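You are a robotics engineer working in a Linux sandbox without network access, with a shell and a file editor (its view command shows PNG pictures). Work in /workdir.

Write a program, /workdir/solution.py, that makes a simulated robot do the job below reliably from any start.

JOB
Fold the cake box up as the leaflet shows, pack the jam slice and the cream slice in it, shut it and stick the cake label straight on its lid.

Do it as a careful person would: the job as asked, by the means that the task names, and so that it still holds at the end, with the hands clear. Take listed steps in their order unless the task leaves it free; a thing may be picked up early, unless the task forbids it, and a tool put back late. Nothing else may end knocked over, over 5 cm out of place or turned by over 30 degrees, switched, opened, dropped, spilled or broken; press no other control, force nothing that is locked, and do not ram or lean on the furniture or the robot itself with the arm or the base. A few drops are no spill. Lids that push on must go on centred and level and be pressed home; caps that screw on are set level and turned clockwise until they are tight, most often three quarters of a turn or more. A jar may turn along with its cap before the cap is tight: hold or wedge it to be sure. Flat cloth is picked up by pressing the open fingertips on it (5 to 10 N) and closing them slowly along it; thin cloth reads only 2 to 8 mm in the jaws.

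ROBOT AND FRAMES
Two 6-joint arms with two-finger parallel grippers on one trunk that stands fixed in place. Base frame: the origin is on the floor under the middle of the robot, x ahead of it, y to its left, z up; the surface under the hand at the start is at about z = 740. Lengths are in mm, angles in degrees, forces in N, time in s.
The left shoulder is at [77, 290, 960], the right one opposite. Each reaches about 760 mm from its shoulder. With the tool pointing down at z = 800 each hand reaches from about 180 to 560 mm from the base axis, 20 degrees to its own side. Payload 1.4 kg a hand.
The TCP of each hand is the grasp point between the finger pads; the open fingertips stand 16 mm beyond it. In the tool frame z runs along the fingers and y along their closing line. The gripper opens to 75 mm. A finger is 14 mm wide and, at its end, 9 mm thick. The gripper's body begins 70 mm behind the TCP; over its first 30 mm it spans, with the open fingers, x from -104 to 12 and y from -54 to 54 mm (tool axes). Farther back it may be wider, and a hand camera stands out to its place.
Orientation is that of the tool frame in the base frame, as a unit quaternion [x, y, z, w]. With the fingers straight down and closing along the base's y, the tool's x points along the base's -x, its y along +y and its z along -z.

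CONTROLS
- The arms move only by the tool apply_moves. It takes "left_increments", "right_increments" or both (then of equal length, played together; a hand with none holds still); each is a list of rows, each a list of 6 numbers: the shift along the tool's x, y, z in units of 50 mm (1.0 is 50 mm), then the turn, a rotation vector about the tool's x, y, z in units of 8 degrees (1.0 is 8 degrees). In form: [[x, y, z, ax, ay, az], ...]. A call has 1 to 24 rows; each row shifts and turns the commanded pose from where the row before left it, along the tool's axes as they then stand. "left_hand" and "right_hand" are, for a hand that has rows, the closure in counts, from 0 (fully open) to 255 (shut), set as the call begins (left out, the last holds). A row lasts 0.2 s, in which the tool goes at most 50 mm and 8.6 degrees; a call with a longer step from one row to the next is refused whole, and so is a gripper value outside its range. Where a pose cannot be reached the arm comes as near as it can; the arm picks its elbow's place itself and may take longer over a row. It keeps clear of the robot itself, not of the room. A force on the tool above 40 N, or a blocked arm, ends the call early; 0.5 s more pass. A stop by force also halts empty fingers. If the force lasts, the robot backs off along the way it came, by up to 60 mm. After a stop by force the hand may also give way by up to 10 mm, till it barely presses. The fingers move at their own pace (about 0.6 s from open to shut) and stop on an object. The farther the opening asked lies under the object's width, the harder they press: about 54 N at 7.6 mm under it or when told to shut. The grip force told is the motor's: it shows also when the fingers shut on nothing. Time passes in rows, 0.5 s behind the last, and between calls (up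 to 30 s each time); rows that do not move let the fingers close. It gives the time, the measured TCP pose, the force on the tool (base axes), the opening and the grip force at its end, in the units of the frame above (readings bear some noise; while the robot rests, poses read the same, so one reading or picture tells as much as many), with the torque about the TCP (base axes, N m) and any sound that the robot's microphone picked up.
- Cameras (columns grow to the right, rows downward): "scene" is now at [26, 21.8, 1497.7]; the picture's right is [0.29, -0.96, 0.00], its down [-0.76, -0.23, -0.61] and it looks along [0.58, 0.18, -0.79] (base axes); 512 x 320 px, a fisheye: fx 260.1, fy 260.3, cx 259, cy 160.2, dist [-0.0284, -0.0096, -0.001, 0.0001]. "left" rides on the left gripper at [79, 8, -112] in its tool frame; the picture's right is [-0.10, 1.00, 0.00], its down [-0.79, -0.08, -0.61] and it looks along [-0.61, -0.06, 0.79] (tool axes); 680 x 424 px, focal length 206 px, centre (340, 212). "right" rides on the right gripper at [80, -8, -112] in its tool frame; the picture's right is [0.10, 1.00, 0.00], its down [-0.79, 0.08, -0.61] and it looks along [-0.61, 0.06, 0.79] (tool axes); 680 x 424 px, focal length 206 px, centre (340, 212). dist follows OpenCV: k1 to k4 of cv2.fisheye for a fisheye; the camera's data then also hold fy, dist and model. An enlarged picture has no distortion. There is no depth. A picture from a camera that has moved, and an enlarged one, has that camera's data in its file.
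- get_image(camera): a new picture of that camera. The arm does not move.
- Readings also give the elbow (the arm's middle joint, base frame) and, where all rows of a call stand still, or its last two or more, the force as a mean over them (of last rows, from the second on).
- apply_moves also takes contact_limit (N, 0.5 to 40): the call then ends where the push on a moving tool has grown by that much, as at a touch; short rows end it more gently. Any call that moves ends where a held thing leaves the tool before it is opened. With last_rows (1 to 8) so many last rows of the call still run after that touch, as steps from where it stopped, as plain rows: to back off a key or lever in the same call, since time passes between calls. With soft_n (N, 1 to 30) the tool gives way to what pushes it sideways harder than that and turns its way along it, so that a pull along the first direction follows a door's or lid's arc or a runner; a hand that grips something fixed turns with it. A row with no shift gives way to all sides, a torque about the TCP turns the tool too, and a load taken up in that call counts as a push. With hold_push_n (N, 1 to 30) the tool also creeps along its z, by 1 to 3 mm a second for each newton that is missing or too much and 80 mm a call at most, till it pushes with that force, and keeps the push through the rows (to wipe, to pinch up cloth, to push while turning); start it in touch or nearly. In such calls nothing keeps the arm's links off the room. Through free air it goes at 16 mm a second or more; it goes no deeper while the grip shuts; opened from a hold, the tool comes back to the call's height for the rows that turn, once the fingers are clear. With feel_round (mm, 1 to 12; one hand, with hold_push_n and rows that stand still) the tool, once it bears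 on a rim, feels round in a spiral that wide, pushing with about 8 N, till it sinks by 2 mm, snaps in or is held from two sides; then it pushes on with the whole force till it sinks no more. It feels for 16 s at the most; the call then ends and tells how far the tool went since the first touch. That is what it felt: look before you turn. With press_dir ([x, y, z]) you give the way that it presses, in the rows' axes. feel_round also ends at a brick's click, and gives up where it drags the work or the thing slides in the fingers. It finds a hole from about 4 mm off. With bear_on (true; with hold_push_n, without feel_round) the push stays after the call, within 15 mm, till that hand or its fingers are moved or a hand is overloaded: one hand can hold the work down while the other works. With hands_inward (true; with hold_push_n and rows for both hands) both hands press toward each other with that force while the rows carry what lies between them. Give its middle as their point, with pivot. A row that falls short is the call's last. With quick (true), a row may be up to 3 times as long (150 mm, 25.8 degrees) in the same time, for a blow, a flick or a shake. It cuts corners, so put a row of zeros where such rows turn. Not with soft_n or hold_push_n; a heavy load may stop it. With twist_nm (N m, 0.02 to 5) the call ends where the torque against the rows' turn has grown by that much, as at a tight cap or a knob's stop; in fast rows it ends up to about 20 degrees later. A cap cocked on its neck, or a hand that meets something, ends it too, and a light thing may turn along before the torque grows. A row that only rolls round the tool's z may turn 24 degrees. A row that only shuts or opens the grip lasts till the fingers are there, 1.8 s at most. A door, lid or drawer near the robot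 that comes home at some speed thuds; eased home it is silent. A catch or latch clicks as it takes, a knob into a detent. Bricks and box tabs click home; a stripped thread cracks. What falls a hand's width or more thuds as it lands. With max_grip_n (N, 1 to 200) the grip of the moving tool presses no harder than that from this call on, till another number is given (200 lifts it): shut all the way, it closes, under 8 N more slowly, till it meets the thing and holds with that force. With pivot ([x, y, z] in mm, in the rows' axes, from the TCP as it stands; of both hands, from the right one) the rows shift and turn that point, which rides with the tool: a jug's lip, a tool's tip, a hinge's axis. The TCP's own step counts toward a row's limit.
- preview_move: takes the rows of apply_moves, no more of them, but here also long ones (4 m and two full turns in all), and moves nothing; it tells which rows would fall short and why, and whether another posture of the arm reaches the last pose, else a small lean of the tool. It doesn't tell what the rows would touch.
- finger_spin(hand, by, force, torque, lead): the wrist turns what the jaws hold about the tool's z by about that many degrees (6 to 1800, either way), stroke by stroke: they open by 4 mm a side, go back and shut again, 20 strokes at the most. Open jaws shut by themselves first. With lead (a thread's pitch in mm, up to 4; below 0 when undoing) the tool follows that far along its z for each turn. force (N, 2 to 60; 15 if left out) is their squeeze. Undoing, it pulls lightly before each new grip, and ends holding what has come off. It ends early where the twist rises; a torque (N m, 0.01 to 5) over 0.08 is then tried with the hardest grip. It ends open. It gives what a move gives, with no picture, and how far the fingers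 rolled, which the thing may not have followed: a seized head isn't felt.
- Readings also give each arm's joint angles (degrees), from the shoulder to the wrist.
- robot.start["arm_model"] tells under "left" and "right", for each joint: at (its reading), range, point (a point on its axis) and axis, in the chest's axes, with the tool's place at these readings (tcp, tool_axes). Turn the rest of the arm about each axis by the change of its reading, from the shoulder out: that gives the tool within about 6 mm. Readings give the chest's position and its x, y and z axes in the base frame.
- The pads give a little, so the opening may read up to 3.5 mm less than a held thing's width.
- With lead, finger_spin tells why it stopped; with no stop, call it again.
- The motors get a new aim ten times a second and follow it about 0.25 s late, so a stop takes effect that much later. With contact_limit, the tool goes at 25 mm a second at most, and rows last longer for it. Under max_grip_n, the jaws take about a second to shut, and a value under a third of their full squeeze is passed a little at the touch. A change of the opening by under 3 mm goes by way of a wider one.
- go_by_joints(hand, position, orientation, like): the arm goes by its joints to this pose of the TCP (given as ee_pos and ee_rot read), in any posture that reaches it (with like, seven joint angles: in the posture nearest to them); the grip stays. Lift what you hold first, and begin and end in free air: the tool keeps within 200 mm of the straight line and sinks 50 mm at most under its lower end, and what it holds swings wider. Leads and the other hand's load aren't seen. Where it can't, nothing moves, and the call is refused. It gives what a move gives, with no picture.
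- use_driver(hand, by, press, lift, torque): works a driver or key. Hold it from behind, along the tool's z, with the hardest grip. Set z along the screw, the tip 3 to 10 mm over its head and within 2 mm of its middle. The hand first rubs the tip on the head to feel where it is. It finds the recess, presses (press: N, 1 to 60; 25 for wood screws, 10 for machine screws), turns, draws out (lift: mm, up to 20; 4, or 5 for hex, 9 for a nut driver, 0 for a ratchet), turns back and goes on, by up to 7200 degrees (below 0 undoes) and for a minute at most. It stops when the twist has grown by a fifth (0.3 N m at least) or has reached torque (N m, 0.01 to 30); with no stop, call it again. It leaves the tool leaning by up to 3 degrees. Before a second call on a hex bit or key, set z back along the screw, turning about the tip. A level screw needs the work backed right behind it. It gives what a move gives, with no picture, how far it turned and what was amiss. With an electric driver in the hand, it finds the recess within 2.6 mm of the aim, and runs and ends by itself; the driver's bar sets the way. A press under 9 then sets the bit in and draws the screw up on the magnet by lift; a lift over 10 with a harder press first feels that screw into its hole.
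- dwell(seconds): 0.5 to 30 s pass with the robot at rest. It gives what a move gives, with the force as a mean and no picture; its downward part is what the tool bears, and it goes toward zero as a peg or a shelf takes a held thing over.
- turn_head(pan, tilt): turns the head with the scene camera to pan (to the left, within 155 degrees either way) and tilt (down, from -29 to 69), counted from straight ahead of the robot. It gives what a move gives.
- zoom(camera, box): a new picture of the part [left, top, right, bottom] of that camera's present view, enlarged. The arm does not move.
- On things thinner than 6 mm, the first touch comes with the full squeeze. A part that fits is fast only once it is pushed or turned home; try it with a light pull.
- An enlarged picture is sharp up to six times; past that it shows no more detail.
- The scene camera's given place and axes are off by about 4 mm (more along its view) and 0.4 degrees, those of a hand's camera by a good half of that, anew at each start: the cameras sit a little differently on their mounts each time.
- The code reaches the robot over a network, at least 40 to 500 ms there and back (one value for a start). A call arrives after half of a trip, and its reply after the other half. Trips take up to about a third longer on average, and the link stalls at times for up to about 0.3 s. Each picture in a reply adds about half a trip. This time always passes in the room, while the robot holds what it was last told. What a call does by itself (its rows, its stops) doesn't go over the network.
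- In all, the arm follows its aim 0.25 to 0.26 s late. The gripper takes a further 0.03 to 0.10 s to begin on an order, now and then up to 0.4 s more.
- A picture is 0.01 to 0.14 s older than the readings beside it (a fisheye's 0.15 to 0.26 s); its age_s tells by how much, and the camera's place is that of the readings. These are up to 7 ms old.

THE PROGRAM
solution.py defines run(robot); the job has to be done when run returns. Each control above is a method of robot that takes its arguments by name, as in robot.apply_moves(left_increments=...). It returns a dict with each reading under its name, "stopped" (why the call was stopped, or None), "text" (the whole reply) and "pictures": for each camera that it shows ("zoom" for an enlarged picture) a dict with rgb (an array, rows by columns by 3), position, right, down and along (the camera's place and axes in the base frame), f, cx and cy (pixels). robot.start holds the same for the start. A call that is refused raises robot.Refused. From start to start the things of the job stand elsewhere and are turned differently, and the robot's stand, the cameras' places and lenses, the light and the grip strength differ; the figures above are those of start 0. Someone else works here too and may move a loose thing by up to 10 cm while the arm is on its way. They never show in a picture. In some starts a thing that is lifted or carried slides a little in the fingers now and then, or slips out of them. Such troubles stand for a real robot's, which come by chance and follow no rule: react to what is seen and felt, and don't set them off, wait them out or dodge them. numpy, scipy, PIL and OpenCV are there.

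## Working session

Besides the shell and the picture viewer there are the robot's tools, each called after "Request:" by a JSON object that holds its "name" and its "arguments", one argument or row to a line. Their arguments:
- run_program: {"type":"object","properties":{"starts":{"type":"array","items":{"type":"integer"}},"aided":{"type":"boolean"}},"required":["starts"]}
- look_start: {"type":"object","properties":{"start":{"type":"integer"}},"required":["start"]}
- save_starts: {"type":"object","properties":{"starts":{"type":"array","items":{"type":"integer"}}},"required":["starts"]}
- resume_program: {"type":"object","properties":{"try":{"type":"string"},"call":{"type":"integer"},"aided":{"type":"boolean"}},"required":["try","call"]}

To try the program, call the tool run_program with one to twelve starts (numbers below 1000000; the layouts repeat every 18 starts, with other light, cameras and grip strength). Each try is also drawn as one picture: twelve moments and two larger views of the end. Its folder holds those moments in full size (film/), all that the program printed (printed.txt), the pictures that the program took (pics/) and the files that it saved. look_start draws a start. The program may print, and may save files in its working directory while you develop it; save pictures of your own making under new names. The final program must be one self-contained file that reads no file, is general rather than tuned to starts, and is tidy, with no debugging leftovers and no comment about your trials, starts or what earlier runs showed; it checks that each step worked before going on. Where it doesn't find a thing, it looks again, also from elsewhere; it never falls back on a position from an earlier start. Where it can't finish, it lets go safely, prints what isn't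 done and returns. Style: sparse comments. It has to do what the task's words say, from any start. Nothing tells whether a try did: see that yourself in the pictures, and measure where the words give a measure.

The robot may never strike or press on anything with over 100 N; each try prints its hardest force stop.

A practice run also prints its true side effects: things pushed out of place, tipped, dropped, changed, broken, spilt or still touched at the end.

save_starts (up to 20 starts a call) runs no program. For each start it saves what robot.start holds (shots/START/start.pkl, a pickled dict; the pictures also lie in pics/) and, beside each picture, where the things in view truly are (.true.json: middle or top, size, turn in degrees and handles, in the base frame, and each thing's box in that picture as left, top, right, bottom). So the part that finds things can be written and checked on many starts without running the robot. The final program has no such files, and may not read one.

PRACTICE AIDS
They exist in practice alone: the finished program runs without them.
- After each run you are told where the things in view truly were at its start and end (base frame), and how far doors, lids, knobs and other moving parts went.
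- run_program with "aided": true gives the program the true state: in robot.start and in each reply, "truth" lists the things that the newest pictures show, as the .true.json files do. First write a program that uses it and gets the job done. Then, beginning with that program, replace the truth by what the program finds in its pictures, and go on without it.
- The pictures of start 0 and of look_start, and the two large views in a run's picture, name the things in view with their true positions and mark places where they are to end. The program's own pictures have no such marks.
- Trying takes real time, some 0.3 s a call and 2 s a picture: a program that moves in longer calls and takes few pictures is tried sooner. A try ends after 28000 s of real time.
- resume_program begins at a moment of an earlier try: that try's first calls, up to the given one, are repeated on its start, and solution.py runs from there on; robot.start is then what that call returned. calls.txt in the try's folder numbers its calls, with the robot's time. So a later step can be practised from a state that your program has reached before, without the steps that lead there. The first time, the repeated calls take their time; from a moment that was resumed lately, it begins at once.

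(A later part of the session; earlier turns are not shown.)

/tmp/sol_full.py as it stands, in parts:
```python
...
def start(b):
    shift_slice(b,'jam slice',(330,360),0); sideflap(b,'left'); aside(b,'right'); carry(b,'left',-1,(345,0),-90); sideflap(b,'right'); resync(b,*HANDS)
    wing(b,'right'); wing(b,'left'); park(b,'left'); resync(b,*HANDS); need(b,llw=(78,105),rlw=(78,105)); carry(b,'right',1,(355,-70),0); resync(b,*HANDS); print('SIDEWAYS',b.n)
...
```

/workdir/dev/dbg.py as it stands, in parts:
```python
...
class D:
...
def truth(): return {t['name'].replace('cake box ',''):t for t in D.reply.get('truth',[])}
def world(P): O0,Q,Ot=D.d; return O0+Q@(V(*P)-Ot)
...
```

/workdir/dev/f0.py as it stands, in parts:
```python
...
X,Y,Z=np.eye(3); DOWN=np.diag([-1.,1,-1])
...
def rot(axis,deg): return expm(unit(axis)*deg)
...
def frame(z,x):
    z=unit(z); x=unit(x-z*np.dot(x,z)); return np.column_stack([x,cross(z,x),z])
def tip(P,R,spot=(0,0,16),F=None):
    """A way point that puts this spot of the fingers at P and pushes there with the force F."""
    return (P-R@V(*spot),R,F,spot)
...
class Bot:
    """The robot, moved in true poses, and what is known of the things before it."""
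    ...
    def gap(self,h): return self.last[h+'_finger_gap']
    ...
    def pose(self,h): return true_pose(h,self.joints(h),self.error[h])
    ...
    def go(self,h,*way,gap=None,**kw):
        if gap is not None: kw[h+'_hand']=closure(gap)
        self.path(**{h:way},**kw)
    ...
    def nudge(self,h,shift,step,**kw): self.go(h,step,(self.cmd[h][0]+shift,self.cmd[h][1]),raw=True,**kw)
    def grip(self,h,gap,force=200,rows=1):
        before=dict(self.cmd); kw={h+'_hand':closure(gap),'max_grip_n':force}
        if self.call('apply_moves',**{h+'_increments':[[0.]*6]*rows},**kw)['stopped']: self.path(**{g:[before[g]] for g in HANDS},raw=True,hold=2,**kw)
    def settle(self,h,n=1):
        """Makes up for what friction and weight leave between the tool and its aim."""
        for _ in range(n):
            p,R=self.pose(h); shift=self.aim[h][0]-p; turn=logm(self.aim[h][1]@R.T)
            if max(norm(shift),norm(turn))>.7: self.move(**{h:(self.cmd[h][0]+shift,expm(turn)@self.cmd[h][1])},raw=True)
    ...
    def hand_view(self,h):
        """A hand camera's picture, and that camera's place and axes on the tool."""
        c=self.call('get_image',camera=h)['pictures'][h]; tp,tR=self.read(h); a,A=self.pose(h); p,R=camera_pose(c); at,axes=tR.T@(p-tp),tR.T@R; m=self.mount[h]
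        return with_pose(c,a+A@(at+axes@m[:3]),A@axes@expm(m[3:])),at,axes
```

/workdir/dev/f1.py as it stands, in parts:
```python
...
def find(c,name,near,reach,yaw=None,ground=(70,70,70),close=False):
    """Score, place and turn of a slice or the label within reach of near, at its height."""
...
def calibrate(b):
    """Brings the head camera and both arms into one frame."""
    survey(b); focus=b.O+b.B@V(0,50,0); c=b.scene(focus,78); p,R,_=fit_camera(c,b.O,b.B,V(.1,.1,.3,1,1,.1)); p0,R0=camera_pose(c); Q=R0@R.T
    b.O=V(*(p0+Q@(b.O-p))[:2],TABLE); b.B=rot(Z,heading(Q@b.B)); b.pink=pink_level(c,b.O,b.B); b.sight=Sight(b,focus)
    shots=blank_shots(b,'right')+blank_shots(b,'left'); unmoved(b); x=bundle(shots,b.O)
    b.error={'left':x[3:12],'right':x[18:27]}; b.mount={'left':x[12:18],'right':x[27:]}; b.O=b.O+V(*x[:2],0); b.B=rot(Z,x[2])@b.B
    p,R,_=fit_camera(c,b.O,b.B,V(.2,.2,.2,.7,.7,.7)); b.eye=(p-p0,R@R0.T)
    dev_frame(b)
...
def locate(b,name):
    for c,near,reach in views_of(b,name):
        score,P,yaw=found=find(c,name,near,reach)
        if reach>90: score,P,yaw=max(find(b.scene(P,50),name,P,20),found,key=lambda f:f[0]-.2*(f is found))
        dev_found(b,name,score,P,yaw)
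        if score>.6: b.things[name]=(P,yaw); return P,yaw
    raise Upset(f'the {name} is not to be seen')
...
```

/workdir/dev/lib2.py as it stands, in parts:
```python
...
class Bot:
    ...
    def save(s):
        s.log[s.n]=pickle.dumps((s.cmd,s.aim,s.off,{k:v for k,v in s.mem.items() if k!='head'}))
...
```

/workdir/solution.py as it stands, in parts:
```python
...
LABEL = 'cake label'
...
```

```bash
cd /workdir && cat > dev/e65.py <<'E'
def lab(b,h='right'):
    t=truth().get(LABEL)
    if not t: return None
    p,R=b.pose(h); return [*np.round((world(t['centre'])-p-R[:,2]*16)@R).astype(int).tolist(),t['tilt'],t['centre'][2],t['yaw']]
def shot(b):
    b.hand_view('right'); return lab(b)
def pick(b,h,kind):
    off={'B':26.5}.get(kind,24.5); first={'D':6.5}.get(kind,4)
    P,yaw=b.things[LABEL]; along=rot(Z,yaw)[:,1]; R=frame(-Z,-along); P=P-along*off
    b.go(h,tip(P+Z*25,R),gap=62,max_grip_n=200); b.settle(h,2); s,Q,turn=find(b.hand_view(h)[0],LABEL,b.things[LABEL][0],25,yaw)
    if s<.5: return None
    if not hasattr(b,'home'): b.home=Q; b.yaw=turn
    at=((Q-b.home)@rot(Z,b.yaw))[1]; b.things[LABEL]=(Q,turn); along=rot(Z,turn)[:,1]; R=frame(-Z,-along); P=Q-along*(off+max(at-1,0))
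    b.go(h,tip(P+Z*12,R),8,tip(P+Z*5,R)); b.settle(h,2)
    def depth(): return P[2]-b.at(h)[2]
    for k in range(5):
        if depth()<first-.8: b.nudge(h,-Z*min(first-depth(),6)-along*2*(k>2),4)
    d0=depth(); b.grip(h,52)
    if kind=='C':
        for gap in(48,44.5,41.4): b.nudge(h,-Z*2.3,.8,gap=gap,max_grip_n=6)
    elif kind=='D': b.nudge(h,-Z*4,.6,gap=38.5,max_grip_n=6,hold=1)
    else: b.nudge(h,-Z*7,1,gap=38.5,max_grip_n=6,hold=1)
    for _ in range(3):
        if depth()<8.5 or b.gap(h)>45: b.nudge(h,-Z*2-along*1.5,1.2,hold=1)
    d=depth(); b.grip(h,38.3,rows=2); b.go(h,8,tip(P+Z*8,R),20,tip(P+Z*20,R),hold=1); x=shot(b); n=D.n
    Rh=frame(-Z,-rot(Z,b.yaw)[:,1]); P=b.home+Rh@R.T@(P-Q)+along*getattr(b,'fix',0); R=Rh; b.go(h,8,tip(P+Z*1,R),hold=1)
    for g in(43,46.5,50,58): b.grip(h,g,rows=2)
    b.fix=np.clip(getattr(b,'fix',0)-.4*at,-5,5); b.go(h,10,tip(P+Z*25,R)); print('T',kind,n,round(at,1),round(d0,1),round(d,1),*(x or['?'])); return True
def run(robot):
    b=Bot(robot); calibrate(b); P,yaw=locate(b,LABEL); h='right'; k0=int(abs(robot.start['left_ee_pos'][0])*10); b.go(h,tip(P+Z*70,frame(-Z,-rot(Z,yaw)[:,1])))
    for n in range(72):
        if not pick(b,h,'ABCD'[(n+k0)%4]): print('LOST',D.n,lab(b)); return
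E
cat dev/f0.py dev/f1.py dev/f2.py dev/f3.py dev/e65.py > solution.py; echo "PEEK=False" >> solution.py; cat dev/dbg.py >> solution.py; python3 -m py_compile solution.py; df -h /workdir | tail -1
```

```text
/dev/vda        252G  6.4G   75G   8% /
```

Request:
{"name": "run_program", "arguments": {
  "starts": [206,209,204,203,106,117,103],
  "aided": true
}}

```text
start 206: the program ran to its end; ended at 428 s after 345 calls; force stops 0; side effects: bx label is still touched; picture: runs/095_start206/film.png
truly, at the start (base frame, mm): cake box middle [346.0, -60.0, 741.0], turned -92.0 degrees; jam slice middle [418.0, 227.0, 753.0], turned 145.0 degrees; cake box inside top [350.0, -60.0, 742.0], turned -92.0 degrees; cream slice middle [318.0, 160.0, 755.0], turned 158.0 degrees; cake label middle [471.0, -385.0, 815.0], turned -67.0 degrees; cake box right front ear middle [272.0, -160.0, 741.0], turned to -0.0 degrees (shut 90.0, open 0.0); cake box right outer wall middle [341.0, -172.0, 741.0], turned to -0.0 degrees (shut 90.0, open 0.0); cake box right wall top middle [340.0, -200.0, 741.0], turned to -0.0 degrees (shut 90.0, open 0.0); cake box right inner wall middle [339.0, -227.0, 741.0], turned to -0.0 degrees (shut 90.0, open 0.0); cake box left front ear middle [279.0, 46.0, 741.0], turned to -0.0 degrees (shut 90.0, open 0.0); cake box front wall middle [274.0, -57.0, 741.0], turned to -0.0 degrees (shut 90.0, open 0.0); cake box left outer wall middle [350.0, 52.0, 741.0], turned to -0.0 degrees (shut 90.0, open 0.0); cake box right back ear middle [412.0, -165.0, 741.0], turned to 0.0 degrees (shut 90.0, open 0.0); cake box left wall top middle [351.0, 81.0, 741.0], turned to -0.0 degrees (shut 90.0, open 0.0); cake box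 left inner wall middle [352.0, 108.0, 741.0], turned to -0.0 degrees (shut 90.0, open 0.0); cake box back wall middle [418.0, -62.0, 741.0], turned to -0.0 degrees (shut 90.0, open 0.0)
truly, at the end (base frame, mm): cake box middle [346.0, -60.0, 741.0], turned -92.0 degrees; jam slice middle [418.0, 227.0, 753.0], turned 145.0 degrees; cake box inside top [350.0, -60.0, 742.0], turned -92.0 degrees; cream slice middle [318.0, 160.0, 755.0], turned 158.0 degrees; cake label middle [450.0, -356.0, 854.0], turned -156.0 degrees; label feeder middle [516.0, -366.0, 777.0], turned -67.0 degrees; cake box right inner wall middle [339.0, -227.0, 741.0], turned to -0.0 degrees (shut 90.0, open 0.0); cake box right wall top middle [340.0, -200.0, 741.0], turned to -0.0 degrees (shut 90.0, open 0.0); cake box right back ear middle [412.0, -165.0, 741.0], turned to 0.0 degrees (shut 90.0, open 0.0); cake box right lid wing middle [486.0, -161.0, 741.0], turned to 0.0 degrees (shut 90.0, open 0.0); cake box right outer wall middle [341.0, -172.0, 741.0], turned to -0.0 degrees (shut 90.0, open 0.0); cake box right front ear middle [272.0, -160.0, 741.0], turned to -0.0 degrees (shut 90.0, open 0.0); cake box lid middle [488.0, -65.0, 741.0], turned to -0.0 degrees (shut 90.0, open 0.0); cake box back wall middle [418.0, -62.0, 741.0], turned to -0.0 degrees (shut 90.0, open 0.0); cake box tuck flap middle [556.0, -68.0, 741.0], turned to -0.0 degrees (shut 90.0, open 0.0); cake box left inner wall middle [352.0, 108.0, 741.0], turned to -0.0 degrees (shut 90.0, open 0.0)
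truly, parts that move: cake box right front ear turns from 90 (shut) to 0 (open) degrees: -0 at the start, -0 to -0 on the way, -0 at the end; cake box right outer wall turns from 90 (shut) to 0 (open) degrees: -0 at the start, -0 to -0 on the way, -0 at the end; cake box right wall top turns from 90 (shut) to 0 (open) degrees: -0 at the start, -0 to -0 on the way, -0 at the end; cake box right inner wall turns from 90 (shut) to 0 (open) degrees: -0 at the start, -0 to -0 on the way, -0 at the end; cake box left front ear turns from 90 (shut) to 0 (open) degrees: -0 at the start, -0 to -0 on the way, -0 at the end; cake box front wall turns from 90 (shut) to 0 (open) degrees: -0 at the start, -0 to -0 on the way, -0 at the end; cake box left outer wall turns from 90 (shut) to 0 (open) degrees: -0 at the start, -0 to -0 on the way, -0 at the end; cake box right back ear turns from 90 (shut) to 0 (open) degrees: 0 at the start, 0 to 0 on the way, 0 at the end
345; 427;

start 209: the program ran to its end; ended at 1329 s after 1063 calls; force stops 0; side effects: bx label is still touched; picture: runs/095_start209/film.png
truly, at the start (base frame, mm): cake box middle [463.0, -60.0, 741.0], turned 103.0 degrees; jam slice middle [464.0, 190.0, 753.0], turned -115.0 degrees; cake box inside top [459.0, -61.0, 742.0], turned 103.0 degrees; cream slice middle [286.0, 113.0, 753.0], turned 99.0 degrees; cake label middle [452.0, -402.0, 815.0], turned -86.0 degrees; cake box left lid wing middle [345.0, -187.0, 741.0], turned to 0.0 degrees (shut 90.0, open 0.0); cake box left back ear middle [418.0, -176.0, 741.0], turned to 0.0 degrees (shut 90.0, open 0.0); cake box left wall top middle [495.0, -197.0, 741.0], turned to -0.0 degrees (shut 90.0, open 0.0);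 cake box left inner wall middle [501.0, -224.0, 741.0], turned to -0.0 degrees (shut 90.0, open 0.0); cake box left outer wall middle [488.0, -169.0, 741.0], turned to -0.0 degrees (shut 90.0, open 0.0); cake box right back ear middle [371.0, 24.0, 741.0], turned to 0.0 degrees (shut 90.0, open 0.0); cake box right inner wall middle [425.0, 103.0, 741.0], turned to -0.0 degrees (shut 90.0, open 0.0); cake box lid middle [324.0, -92.0, 741.0], turned to -0.0 degrees (shut 90.0, open 0.0); cake box right lid wing middle [301.0, 1.0, 741.0], turned to 0.0 degrees (shut 90.0, open 0.0); cake box right wall top middle [431.0, 76.0, 741.0], turned to -0.0 degrees (shut 90.0, open 0.0); cake box back wall middle [393.0, -77.0, 741.0], turned to -0.0 degrees (shut 90.0, open 0.0)
truly, at the end (base frame, mm): cake box middle [463.0, -60.0, 741.0], turned 103.0 degrees; jam slice middle [464.0, 190.0, 753.0], turned -115.0 degrees; cake box inside top [459.0, -61.0, 742.0], turned 103.0 degrees; cream slice middle [286.0, 113.0, 753.0], turned 99.0 degrees; cake label middle [450.0, -413.0, 829.0], turned 87.0 degrees; label feeder middle [500.0, -398.0, 777.0], turned -86.0 degrees; cake box left inner wall middle [501.0, -224.0, 741.0], turned to -0.0 degrees (shut 90.0, open 0.0); cake box left wall top middle [495.0, -197.0, 741.0], turned to -0.0 degrees (shut 90.0, open 0.0); cake box left back ear middle [418.0, -176.0, 741.0], turned to 0.0 degrees (shut 90.0, open 0.0); cake box left lid wing middle [345.0, -187.0, 741.0], turned to 0.0 degrees (shut 90.0, open 0.0); cake box left outer wall middle [488.0, -169.0, 741.0], turned to -0.0 degrees (shut 90.0, open 0.0); cake box left front ear middle [555.0, -145.0, 741.0], turned to -0.0 degrees (shut 90.0, open 0.0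); cake box lid middle [324.0, -92.0, 741.0], turned to -0.0 degrees (shut 90.0, open 0.0); cake box back wall middle [393.0, -77.0, 741.0], turned to -0.0 degrees (shut 90.0, open 0.0); cake box tuck flap middle [258.0, -108.0, 741.0], turned to -0.0 degrees (shut 90.0, open 0.0); cake box right inner wall middle [425.0, 103.0, 741.0], turned to -0.0 degrees (shut 90.0, open 0.0)
truly, parts that move: cake box left lid wing turns from 90 (shut) to 0 (open) degrees: 0 at the start, 0 to 0 on the way, 0 at the end; cake box left back ear turns from 90 (shut) to 0 (open) degrees: 0 at the start, 0 to 0 on the way, 0 at the end; cake box left wall top turns from 90 (shut) to 0 (open) degrees: -0 at the start, -0 to -0 on the way, -0 at the end; cake box left inner wall turns from 90 (shut) to 0 (open) degrees: -0 at the start, -0 to -0 on the way, -0 at the end; cake box left outer wall turns from 90 (shut) to 0 (open) degrees: -0 at the start, -0 to -0 on the way, -0 at the end; cake box right back ear turns from 90 (shut) to 0 (open) degrees: 0 at the start, 0 to 0 on the way, 0 at the end; cake box right inner wall turns from 90 (shut) to 0 (open) degrees: -0 at the start, -0 to -0 on the way, -0 at the end; cake box lid turns from 90 (shut) to 0 (open) degrees: -0 at the start, -0 to -0 on the way, -0 at the end
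1063; 1328;

start 204: the program ran to its end; ended at 90 s after 60 calls; force stops 0; side effects: none; picture: runs/095_start204/film.png
truly, at the start (base frame, mm): cake box middle [459.0, -125.0, 741.0], turned -57.0 degrees; jam slice middle [643.0, 74.0, 755.0], turned -158.0 degrees; cake box inside top [462.0, -123.0, 742.0], turned -57.0 degrees; cream slice middle [425.0, 264.0, 753.0], turned 128.0 degrees; cake label middle [480.0, -500.0, 815.0], turned -75.0 degrees; cake box left inner wall middle [368.0, 16.0, 741.0], turned to 0.0 degrees (shut 90.0, open 0.0); cake box front wall middle [399.0, -164.0, 741.0], turned to -0.0 degrees (shut 90.0, open 0.0); cake box left wall top middle [383.0, -7.0, 741.0], turned to 0.0 degrees (shut 90.0, open 0.0); cake box right front ear middle [456.0, -250.0, 741.0], turned to -0.0 degrees (shut 90.0, open 0.0); cake box left front ear middle [344.0, -76.0, 741.0], turned to -0.0 degrees (shut 90.0, open 0.0); cake box left outer wall middle [398.0, -31.0, 741.0], turned to 0.0 degrees (shut 90.0, open 0.0); cake box left back ear middle [462.0, 0.0, 741.0], turned to 0.0 degrees (shut 90.0, open 0.0); cake box right outer wall middle [520.0, -219.0, 741.0], turned to -0.0 degrees (shut 90.0, open 0.0); cake box right wall top middle [535.0, -243.0, 741.0], turned to -0.0 degrees (shut 90.0, open 0.0); cake box left lid wing middle [528.0, 34.0, 741.0], turned to 0.0 degrees (shut 90.0, open 0.0); cake box right inner wall middle [550.0, -266.0, 741.0], turned to -0.0 degrees (shut 90.0, open 0.0)
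truly, at the end (base frame, mm): cake box middle [459.0, -125.0, 741.0], turned -57.0 degrees; jam slice middle [643.0, 74.0, 755.0], turned -158.0 degrees; cake box inside top [462.0, -123.0, 742.0], turned -57.0 degrees; cream slice middle [425.0, 264.0, 753.0], turned 128.0 degrees; cake label middle [423.0, -530.0, 740.0], turned 108.0 degrees; label feeder middle [526.0, -488.0, 777.0], turned -75.0 degrees; cake box right inner wall middle [550.0, -266.0, 741.0], turned to -0.0 degrees (shut 90.0, open 0.0); cake box right front ear middle [456.0, -250.0, 741.0], turned to -0.0 degrees (shut 90.0, open 0.0); cake box right wall top middle [535.0, -243.0, 741.0], turned to -0.0 degrees (shut 90.0, open 0.0); cake box right outer wall middle [520.0, -219.0, 741.0], turned to -0.0 degrees (shut 90.0, open 0.0); cake box front wall middle [399.0, -164.0, 741.0], turned to -0.0 degrees (shut 90.0, open 0.0); cake box right back ear middle [574.0, -174.0, 741.0], turned to 0.0 degrees (shut 90.0, open 0.0); cake box left inner wall middle [368.0, 16.0, 741.0], turned to 0.0 degrees (shut 90.0, open 0.0); cake box right lid wing middle [632.0, -128.0, 741.0], turned to 0.0 degrees (shut 90.0, open 0.0); cake box back wall middle [520.0, -86.0, 741.0], turned to -0.0 degrees (shut 90.0, open 0.0); cake box left wall top middle [383.0, -7.0, 741.0], turned to 0.0 degrees (shut 90.0, open 0.0)
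truly, parts that move: cake box left inner wall turns from 90 (shut) to 0 (open) degrees: 0 at the start, 0 to 0 on the way, 0 at the end; cake box front wall turns from 90 (shut) to 0 (open) degrees: -0 at the start, -0 to -0 on the way, -0 at the end; cake box left wall top turns from 90 (shut) to 0 (open) degrees: 0 at the start, 0 to 0 on the way, 0 at the end; cake box right front ear turns from 90 (shut) to 0 (open) degrees: -0 at the start, -0 to -0 on the way, -0 at the end; cake box left front ear turns from 90 (shut) to 0 (open) degrees: -0 at the start, -0 to -0 on the way, -0 at the end; cake box left outer wall turns from 90 (shut) to 0 (open) degrees: 0 at the start, 0 to 0 on the way, 0 at the end; cake box left back ear turns from 90 (shut) to 0 (open) degrees: 0 at the start, 0 to 0 on the way, 0 at the end; cake box right outer wall turns from 90 (shut) to 0 (open) degrees: -0 at the start, -0 to -0 on the way, -0 at the end
60; 89;

start 203: the program ran to its end; ended at 497 s after 454 calls; force stops 0; side effects: bx label is still touched; picture: runs/095_start203/film.png
truly, at the start (base frame, mm): cake box middle [320.0, -40.0, 741.0], turned -117.0 degrees; jam slice middle [238.0, 159.0, 753.0], turned -88.0 degrees; cake box inside top [323.0, -42.0, 742.0], turned -117.0 degrees; cream slice middle [375.0, 386.0, 753.0], turned 69.0 degrees; cake label middle [353.0, -340.0, 815.0], turned -98.0 degrees; cake box right back ear middle [335.0, -164.0, 741.0], turned to 0.0 degrees (shut 90.0, open 0.0); cake box right outer wall middle [269.0, -139.0, 741.0], turned to -0.0 degrees (shut 90.0, open 0.0); cake box left front ear middle [305.0, 84.0, 741.0], turned to -0.0 degrees (shut 90.0, open 0.0); cake box right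 wall top middle [256.0, -165.0, 741.0], turned to -0.0 degrees (shut 90.0, open 0.0); cake box right inner wall middle [243.0, -189.0, 741.0], turned to -0.0 degrees (shut 90.0, open 0.0); cake box back wall middle [384.0, -73.0, 741.0], turned to -0.0 degrees (shut 90.0, open 0.0); cake box left wall top middle [384.0, 85.0, 741.0], turned to -0.0 degrees (shut 90.0, open 0.0); cake box right lid wing middle [403.0, -192.0, 741.0], turned to 0.0 degrees (shut 90.0, open 0.0); cake box left outer wall middle [371.0, 60.0, 741.0], turned to -0.0 degrees (shut 90.0, open 0.0); cake box left inner wall middle [397.0, 109.0, 741.0], turned to -0.0 degrees (shut 90.0, open 0.0); cake box right front ear middle [210.0, -99.0, 741.0], turned to -0.0 degrees (shut 90.0, open 0.0)
truly, at the end (base frame, mm): cake box middle [320.0, -40.0, 741.0], turned -117.0 degrees; jam slice middle [238.0, 159.0, 753.0], turned -88.0 degrees; cake box inside top [323.0, -42.0, 742.0], turned -117.0 degrees; cream slice middle [375.0, 386.0, 753.0], turned 69.0 degrees; cake label middle [344.0, -339.0, 834.0], turned -127.0 degrees; label feeder middle [401.0, -346.0, 777.0], turned -98.0 degrees; cake box right lid wing middle [403.0, -192.0, 741.0], turned to 0.0 degrees (shut 90.0, open 0.0); cake box right inner wall middle [243.0, -189.0, 741.0], turned to -0.0 degrees (shut 90.0, open 0.0); cake box right back ear middle [335.0, -164.0, 741.0], turned to 0.0 degrees (shut 90.0, open 0.0); cake box right wall top middle [256.0, -165.0, 741.0], turned to -0.0 degrees (shut 90.0, open 0.0); cake box right outer wall middle [269.0, -139.0, 741.0], turned to -0.0 degrees (shut 90.0, open 0.0); cake box lid middle [447.0, -105.0, 741.0], turned to -0.0 degrees (shut 90.0, open 0.0);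 cake box right front ear middle [210.0, -99.0, 741.0], turned to -0.0 degrees (shut 90.0, open 0.0); cake box tuck flap middle [507.0, -136.0, 741.0], turned to -0.0 degrees (shut 90.0, open 0.0); cake box back wall middle [384.0, -73.0, 741.0], turned to -0.0 degrees (shut 90.0, open 0.0); cake box front wall middle [256.0, -7.0, 741.0], turned to 0.0 degrees (shut 90.0, open 0.0)
truly, parts that move: cake box right back ear turns from 90 (shut) to 0 (open) degrees: 0 at the start, 0 to 0 on the way, 0 at the end; cake box right outer wall turns from 90 (shut) to 0 (open) degrees: -0 at the start, -0 to -0 on the way, -0 at the end; cake box left front ear turns from 90 (shut) to 0 (open) degrees: -0 at the start, -0 to -0 on the way, -0 at the end; cake box right wall top turns from 90 (shut) to 0 (open) degrees: -0 at the start, -0 to -0 on the way, -0 at the end; cake box right inner wall turns from 90 (shut) to 0 (open) degrees: -0 at the start, -0 to -0 on the way, -0 at the end; cake box back wall turns from 90 (shut) to 0 (open) degrees: -0 at the start, -0 to -0 on the way, -0 at the end; cake box left wall top turns from 90 (shut) to 0 (open) degrees: -0 at the start, -0 to -0 on the way, -0 at the end; cake box right lid wing turns from 90 (shut) to 0 (open) degrees: 0 at the start, 0 to 0 on the way, 0 at the end
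454; 496;

start 106: the program ran to its end; ended at 1208 s after 1022 calls; force stops 0; side effects: none; picture: runs/095_start106/film.png
truly, at the start (base frame, mm): cake box middle [403.0, 99.0, 741.0], turned -80.0 degrees; jam slice middle [377.0, 354.0, 753.0], turned 61.0 degrees; cake box inside top [407.0, 100.0, 742.0], turned -80.0 degrees; cream slice middle [541.0, 383.0, 753.0], turned 16.0 degrees; cake label middle [378.0, -337.0, 815.0], turned -83.0 degrees; cake box right front ear middle [353.0, -15.0, 741.0], turned to -0.0 degrees (shut 90.0, open 0.0); cake box front wall middle [333.0, 86.0, 741.0], turned to 0.0 degrees (shut 90.0, open 0.0); cake box right outer wall middle [423.0, -11.0, 741.0], turned to -0.0 degrees (shut 90.0, open 0.0); cake box right wall top middle [428.0, -39.0, 741.0], turned to -0.0 degrees (shut 90.0, open 0.0); cake box right inner wall middle [433.0, -66.0, 741.0], turned to -0.0 degrees (shut 90.0, open 0.0); cake box left inner wall middle [373.0, 264.0, 741.0], turned to -0.0 degrees (shut 90.0, open 0.0); cake box left front ear middle [316.0, 188.0, 741.0], turned to -0.0 degrees (shut 90.0, open 0.0); cake box left wall top middle [378.0, 237.0, 741.0], turned to -0.0 degrees (shut 90.0, open 0.0); cake box left outer wall middle [383.0, 209.0, 741.0], turned to -0.0 degrees (shut 90.0, open 0.0); cake box right back ear middle [491.0, 10.0, 741.0], turned to 0.0 degrees (shut 90.0, open 0.0); cake box left back ear middle [454.0, 213.0, 741.0], turned to 0.0 degrees (shut 90.0, open 0.0)
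truly, at the end (base frame, mm): cake box middle [403.0, 99.0, 741.0], turned -80.0 degrees; jam slice middle [377.0, 354.0, 753.0], turned 61.0 degrees; cake box inside top [407.0, 100.0, 742.0], turned -80.0 degrees; cream slice middle [541.0, 383.0, 753.0], turned 16.0 degrees; cake label middle [336.0, -318.0, 740.0], turned 97.0 degrees; label feeder middle [426.0, -331.0, 777.0], turned -83.0 degrees; cake box left inner wall middle [373.0, 264.0, 741.0], turned to -0.0 degrees (shut 90.0, open 0.0); cake box right inner wall middle [433.0, -66.0, 741.0], turned to -0.0 degrees (shut 90.0, open 0.0); cake box left wall top middle [378.0, 237.0, 741.0], turned to -0.0 degrees (shut 90.0, open 0.0); cake box left front ear middle [316.0, 188.0, 741.0], turned to -0.0 degrees (shut 90.0, open 0.0); cake box left outer wall middle [383.0, 209.0, 741.0], turned to -0.0 degrees (shut 90.0, open 0.0); cake box right wall top middle [428.0, -39.0, 741.0], turned to -0.0 degrees (shut 90.0, open 0.0); cake box right front ear middle [353.0, -15.0, 741.0], turned to -0.0 degrees (shut 90.0, open 0.0); cake box left back ear middle [454.0, 213.0, 741.0], turned to 0.0 degrees (shut 90.0, open 0.0); cake box right outer wall middle [423.0, -11.0, 741.0], turned to -0.0 degrees (shut 90.0, open 0.0); cake box front wall middle [333.0, 86.0, 741.0], turned to 0.0 degrees (shut 90.0, open 0.0)
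truly, parts that move: cake box right front ear turns from 90 (shut) to 0 (open) degrees: -0 at the start, -0 to -0 on the way, -0 at the end; cake box front wall turns from 90 (shut) to 0 (open) degrees: 0 at the start, 0 to 0 on the way, 0 at the end; cake box right outer wall turns from 90 (shut) to 0 (open) degrees: -0 at the start, -0 to -0 on the way, -0 at the end; cake box right wall top turns from 90 (shut) to 0 (open) degrees: -0 at the start, -0 to -0 on the way, -0 at the end; cake box right inner wall turns from 90 (shut) to 0 (open) degrees: -0 at the start, -0 to -0 on the way, -0 at the end; cake box left inner wall turns from 90 (shut) to 0 (open) degrees: -0 at the start, -0 to -0 on the way, -0 at the end; cake box left front ear turns from 90 (shut) to 0 (open) degrees: -0 at the start, -0 to -0 on the way, -0 at the end; cake box left wall top turns from 90 (shut) to 0 (open) degrees: -0 at the start, -0 to -0 on the way, -0 at the end
1022; 1207;

start 117: the program ran to its end; ended at 2252 s after 1725 calls; force stops 7, the hardest at 40 N; side effects: none; picture: runs/095_start117/film.png
truly, at the start (base frame, mm): cake box middle [426.0, -101.0, 741.0], turned -87.0 degrees; jam slice middle [325.0, 173.0, 753.0], turned 31.0 degrees; cake box inside top [430.0, -101.0, 742.0], turned -87.0 degrees; cream slice middle [491.0, 178.0, 753.0], turned 36.0 degrees; cake label middle [411.0, -347.0, 815.0], turned -123.0 degrees; cake box left inner wall middle [417.0, 67.0, 741.0], turned to -0.0 degrees (shut 90.0, open 0.0); cake box left front ear middle [350.0, -2.0, 741.0], turned to -0.0 degrees (shut 90.0, open 0.0); cake box left wall top middle [419.0, 39.0, 741.0], turned to -0.0 degrees (shut 90.0, open 0.0);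 cake box left outer wall middle [420.0, 11.0, 741.0], turned to 0.0 degrees (shut 90.0, open 0.0); cake box front wall middle [354.0, -105.0, 741.0], turned to 0.0 degrees (shut 90.0, open 0.0); cake box right front ear middle [361.0, -208.0, 741.0], turned to -0.0 degrees (shut 90.0, open 0.0); cake box left back ear middle [491.0, 6.0, 741.0], turned to 0.0 degrees (shut 90.0, open 0.0); cake box right outer wall middle [432.0, -213.0, 741.0], turned to 0.0 degrees (shut 90.0, open 0.0); cake box right wall top middle [433.0, -241.0, 741.0], turned to -0.0 degrees (shut 90.0, open 0.0); cake box right inner wall middle [435.0, -269.0, 741.0], turned to -0.0 degrees (shut 90.0, open 0.0); cake box left lid wing middle [565.0, 3.0, 741.0], turned to 0.0 degrees (shut 90.0, open 0.0)
truly, at the end (base frame, mm): cake box middle [426.0, -101.0, 741.0], turned -87.0 degrees; jam slice middle [325.0, 173.0, 753.0], turned 31.0 degrees; cake box inside top [430.0, -101.0, 742.0], turned -87.0 degrees; cream slice middle [491.0, 178.0, 753.0], turned 36.0 degrees; cake label middle [413.0, -380.0, 815.0], turned -88.0 degrees; label feeder middle [451.0, -380.0, 777.0], turned -117.0 degrees; cake box right inner wall middle [435.0, -269.0, 741.0], turned to -0.0 degrees (shut 90.0, open 0.0); cake box right wall top middle [433.0, -241.0, 741.0], turned to -0.0 degrees (shut 90.0, open 0.0); cake box right front ear middle [361.0, -207.0, 741.0], turned to -0.0 degrees (shut 90.0, open 0.0); cake box right outer wall middle [432.0, -213.0, 741.0], turned to 0.0 degrees (shut 90.0, open 0.0); cake box right back ear middle [502.0, -200.0, 741.0], turned to 0.0 degrees (shut 90.0, open 0.0); cake box front wall middle [354.0, -105.0, 741.0], turned to 0.0 degrees (shut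 90.0, open 0.0); cake box right lid wing middle [575.0, -190.0, 741.0], turned to 0.0 degrees (shut 90.0, open 0.0); cake box back wall middle [498.0, -97.0, 741.0], turned to -0.0 degrees (shut 90.0, open 0.0); cake box lid middle [569.0, -93.0, 741.0], turned to -0.0 degrees (shut 90.0, open 0.0); cake box left front ear middle [350.0, -2.0, 741.0], turned to -0.0 degrees (shut 90.0, open 0.0)
truly, parts that move: cake box left inner wall turns from 90 (shut) to 0 (open) degrees: -0 at the start, -0 to -0 on the way, -0 at the end; cake box left front ear turns from 90 (shut) to 0 (open) degrees: -0 at the start, -0 to -0 on the way, -0 at the end; cake box left wall top turns from 90 (shut) to 0 (open) degrees: -0 at the start, -0 to -0 on the way, -0 at the end; cake box left outer wall turns from 90 (shut) to 0 (open) degrees: 0 at the start, 0 to 0 on the way, 0 at the end; cake box front wall turns from 90 (shut) to 0 (open) degrees: 0 at the start, 0 to 0 on the way, 0 at the end; cake box right front ear turns from 90 (shut) to 0 (open) degrees: -0 at the start, -0 to -0 on the way, -0 at the end; cake box left back ear turns from 90 (shut) to 0 (open) degrees: 0 at the start, 0 to 0 on the way, 0 at the end; cake box right outer wall turns from 90 (shut) to 0 (open) degrees: 0 at the start, 0 to 0 on the way, 0 at the end
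1725; 2251;

start 103: the program ran to its end; ended at 604 s after 489 calls; force stops 0; side effects: bx label is still touched; bx label does not stay where it was left; picture: runs/095_start103/film.png
truly, at the start (base frame, mm): cake box middle [466.0, -9.0, 741.0], turned -108.0 degrees; jam slice middle [516.0, 182.0, 755.0], turned 4.0 degrees; cake box inside top [470.0, -10.0, 742.0], turned -108.0 degrees; cream slice middle [400.0, 182.0, 753.0], turned 41.0 degrees; cake label middle [414.0, -450.0, 815.0], turned -68.0 degrees; cake box left front ear middle [432.0, 111.0, 741.0], turned to -0.0 degrees (shut 90.0, open 0.0); cake box front wall middle [398.0, 13.0, 741.0], turned to 0.0 degrees (shut 90.0, open 0.0); cake box left outer wall middle [501.0, 97.0, 741.0], turned to 0.0 degrees (shut 90.0, open 0.0); cake box left wall top middle [510.0, 124.0, 741.0], turned to -0.0 degrees (shut 90.0, open 0.0); cake box right front ear middle [368.0, -85.0, 741.0], turned to -0.0 degrees (shut 90.0, open 0.0); cake box left inner wall middle [518.0, 151.0, 741.0], turned to -0.0 degrees (shut 90.0, open 0.0); cake box right inner wall middle [414.0, -169.0, 741.0], turned to -0.0 degrees (shut 90.0, open 0.0); cake box right wall top middle [423.0, -142.0, 741.0], turned to -0.0 degrees (shut 90.0, open 0.0); cake box right outer wall middle [432.0, -116.0, 741.0], turned to -0.0 degrees (shut 90.0, open 0.0); cake box left back ear middle [565.0, 67.0, 741.0], turned to 0.0 degrees (shut 90.0, open 0.0); cake box back wall middle [535.0, -31.0, 741.0], turned to -0.0 degrees (shut 90.0, open 0.0)
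truly, at the end (base frame, mm): cake box middle [466.0, -9.0, 741.0], turned -108.0 degrees; jam slice middle [516.0, 182.0, 755.0], turned 4.0 degrees; cake box inside top [470.0, -10.0, 742.0], turned -108.0 degrees; cream slice middle [400.0, 182.0, 753.0], turned 41.0 degrees; cake label middle [433.0, -480.0, 865.0], turned 15.0 degrees; label feeder middle [459.0, -433.0, 777.0], turned -68.0 degrees; cake box right inner wall middle [414.0, -169.0, 741.0], turned to -0.0 degrees (shut 90.0, open 0.0); cake box right wall top middle [423.0, -142.0, 741.0], turned to -0.0 degrees (shut 90.0, open 0.0); cake box right outer wall middle [432.0, -116.0, 741.0], turned to -0.0 degrees (shut 90.0, open 0.0); cake box right back ear middle [501.0, -129.0, 741.0], turned to 0.0 degrees (shut 90.0, open 0.0); cake box right lid wing middle [573.0, -145.0, 741.0], turned to 0.0 degrees (shut 90.0, open 0.0); cake box left front ear middle [432.0, 111.0, 741.0], turned to -0.0 degrees (shut 90.0, open 0.0); cake box right front ear middle [368.0, -85.0, 741.0], turned to -0.0 degrees (shut 90.0, open 0.0); cake box left inner wall middle [518.0, 151.0, 741.0], turned to -0.0 degrees (shut 90.0, open 0.0); cake box left wall top middle [510.0, 124.0, 741.0], turned to -0.0 degrees (shut 90.0, open 0.0); cake box left outer wall middle [501.0, 97.0, 741.0], turned to 0.0 degrees (shut 90.0, open 0.0)
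truly, parts that move: cake box left front ear turns from 90 (shut) to 0 (open) degrees: -0 at the start, -0 to -0 on the way, -0 at the end; cake box front wall turns from 90 (shut) to 0 (open) degrees: 0 at the start, 0 to 0 on the way, 0 at the end; cake box left outer wall turns from 90 (shut) to 0 (open) degrees: 0 at the start, 0 to 0 on the way, 0 at the end; cake box left wall top turns from 90 (shut) to 0 (open) degrees: -0 at the start, -0 to -0 on the way, -0 at the end; cake box right front ear turns from 90 (shut) to 0 (open) degrees: -0 at the start, -0 to -0 on the way, -0 at the end; cake box left inner wall turns from 90 (shut) to 0 (open) degrees: -0 at the start, -0 to -0 on the way, -0 at the end; cake box right inner wall turns from 90 (shut) to 0 (open) degrees: -0 at the start, -0 to -0 on the way, -0 at the end; cake box right wall top turns from 90 (shut) to 0 (open) degrees: -0 at the start, -0 to -0 on the way, -0 at the end
489; 604;
```

```bash
cd /workdir && python3 dev/mk.py final >/dev/null; cmp solution.py dev/final_093.py && echo restored; cat > dev/ls.py <<'E'
import re,glob,collections,numpy as np,sys
S=collections.defaultdict(list)
for f in sorted(glob.glob(f'/workdir/runs/{sys.argv[1]}*/log.txt')):
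    L=[l.strip() for l in open(f) if l.startswith(('T ','LOST'))]
    print(f.split('/')[-2],len(L),'|',*L[-2:],sep='  ')
    for l in L:
        w=l.split()
        if w[0]=='T' and '?' not in w and abs(float(w[3]))<5: S[w[1]].append([float(x) for x in w[2:]]+[int(f.split('start')[1].split('/')[0])])
for k,v in sorted(S.items()):
    v=np.array(v); odd=(v[:,6]>-12)|(v[:,7]>24)
    print(k,len(v),'odd',odd.sum(),'depth',v[:,2:4].mean(0).round(1),'z pct',np.percentile(v[:,6],[5,50,85]),'tilt pct',np.percentile(v[:,7],[50,75,90]))
    print('   ',*[f'{int(r[-1])}@{int(r[0])}:at{r[1]:.0f} z{r[6]:.0f} t{r[7]:.0f};' for r in v[odd]])
E
python3 dev/ls.py 095
```

```text
restored
095_start103  23  |  T C 479 -0.7 4.4 9.8 -33 -21 -28 89 858.0 -95.0  LOST 489 [-29, -34, -25, 90, 865.0, 15.0]
095_start106  48  |  T C 1012 -2.1 4.0 10.4 -27 4 16 180 815.0 86.0  LOST 1022 [10, 25, 100, 180, 740.0, 97.0]
095_start117  72  |  T D 1698 19.2 6.7 10.3 -44 -2 18 0 815.0 -88.0  T A 1719 19.8 4.3 9.6 -43 -1 18 0 815.0 -88.0
095_start203  21  |  T B 445 2.9 4.4 11.2 -30 -2 -13 27 845.0 -94.0  LOST 454 [-12, -7, 6, 62, 834.0, -127.0]
095_start204  2  |  T C 50 0.0 4.2 8.8 -23 1 -31 28 865.0 -72.0  LOST 60 [48, -11, 104, 0, 740.0, 108.0]
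095_start206  15  |  T D 335 0.8 -0.7 10.8 -25 19 -17 90 845.0 -158.0  LOST 345 [-13, 32, -13, 90, 854.0, -156.0]
095_start209  49  |  T C 1053 -2.1 3.3 10.3 -25 -8 -9 115 837.0 91.0  LOST 1063 [-22, -13, 11, 143, 829.0, 87.0]
A 38 odd 1 depth [ 4.3 10.3] z pct [-26. -20. -17.] tilt pct [ 7.5  11.75 14.3 ]
    106@970:at-1 z-21 t178;
B 41 odd 7 depth [ 4.2 10.2] z pct [-25. -20. -13.] tilt pct [ 9. 12. 27.]
    106@150:at-2 z-4 t33; 106@569:at0 z-3 t30; 106@652:at-1 z14 t0; 106@824:at5 z-3 t32; 203@445:at3 z-13 t27; 209@605:at-4 z-2 t31; 209@948:at-2 z14 t0;
C 44 odd 15 depth [ 4.1 10.2] z pct [-47.7 -28.5  -4.6] tilt pct [11.   22.75 31.8 ]
    103@479:at-1 z-28 t89; 106@422:at-2 z-51 t29; 106@510:at-4 z-32 t25; 106@675:at-4 z-37 t33; 106@929:at2 z-46 t27; 106@1012:at-2 z16 t180; 117@149:at-2 z16 t0; 117@405:at-1 z5 t25; 204@50:at0 z-31 t28; 209@112:at3 z-1 t37; 209@201:at-2 z-32 t28; 209@283:at-1 z14 t0; 209@372:at-1 z11 t7; 209@887:at2 z6 t0; 209@1053:at-2 z-9 t115;
D 33 odd 3 depth [6.1 9.9] z pct [-26.4 -23.  -19. ] tilt pct [10.  13.  18.2]
    106@950:at-2 z-23 t177; 206@335:at1 z-17 t90; 209@137:at-0 z-5 t43;
```

```bash
cd /workdir && cat > dev/fv.py <<'E'
import sys,glob,numpy as np
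from PIL import Image,ImageDraw
runs=sorted(glob.glob(f'/workdir/runs/{sys.argv[1]}_start*')); im=Image.new('RGB',(6*250,(len(runs)+1)//2*250))
for k,r in enumerate(runs):
    fs=sorted(glob.glob(r+'/pics/*.png'),key=lambda f:int(f.split('/')[-1].split('_')[0])); n=lambda f:int(f.split('/')[-1].split('_')[0])
    left=[f for f in fs if f.endswith('left.png')][-1]; Z=[f for f in fs if f.endswith('zoom.png') and n(f)>n(left)]
    right=[f for f in fs if f.endswith('right.png') and n(f)>n(left)][0]; shut=[f for f in Z if n(f)<n(right)][-2]
    for j,f in enumerate((Z[3],shut,Z[-1])):
        a=Image.open(f); w,h=a.size; a=a.crop((w*.15,h*.25,w*.85,h*.95)).resize((250,250),Image.LANCZOS); ImageDraw.Draw(a).text((4,4),f'{r[-3:]} {n(f)}',fill='yellow'); im.paste(a,((k%2*3+j)*250,k//2*250))
im.save('/tmp/a.png')
E
python3 dev/fv.py 093
```

```text
(no output)
```

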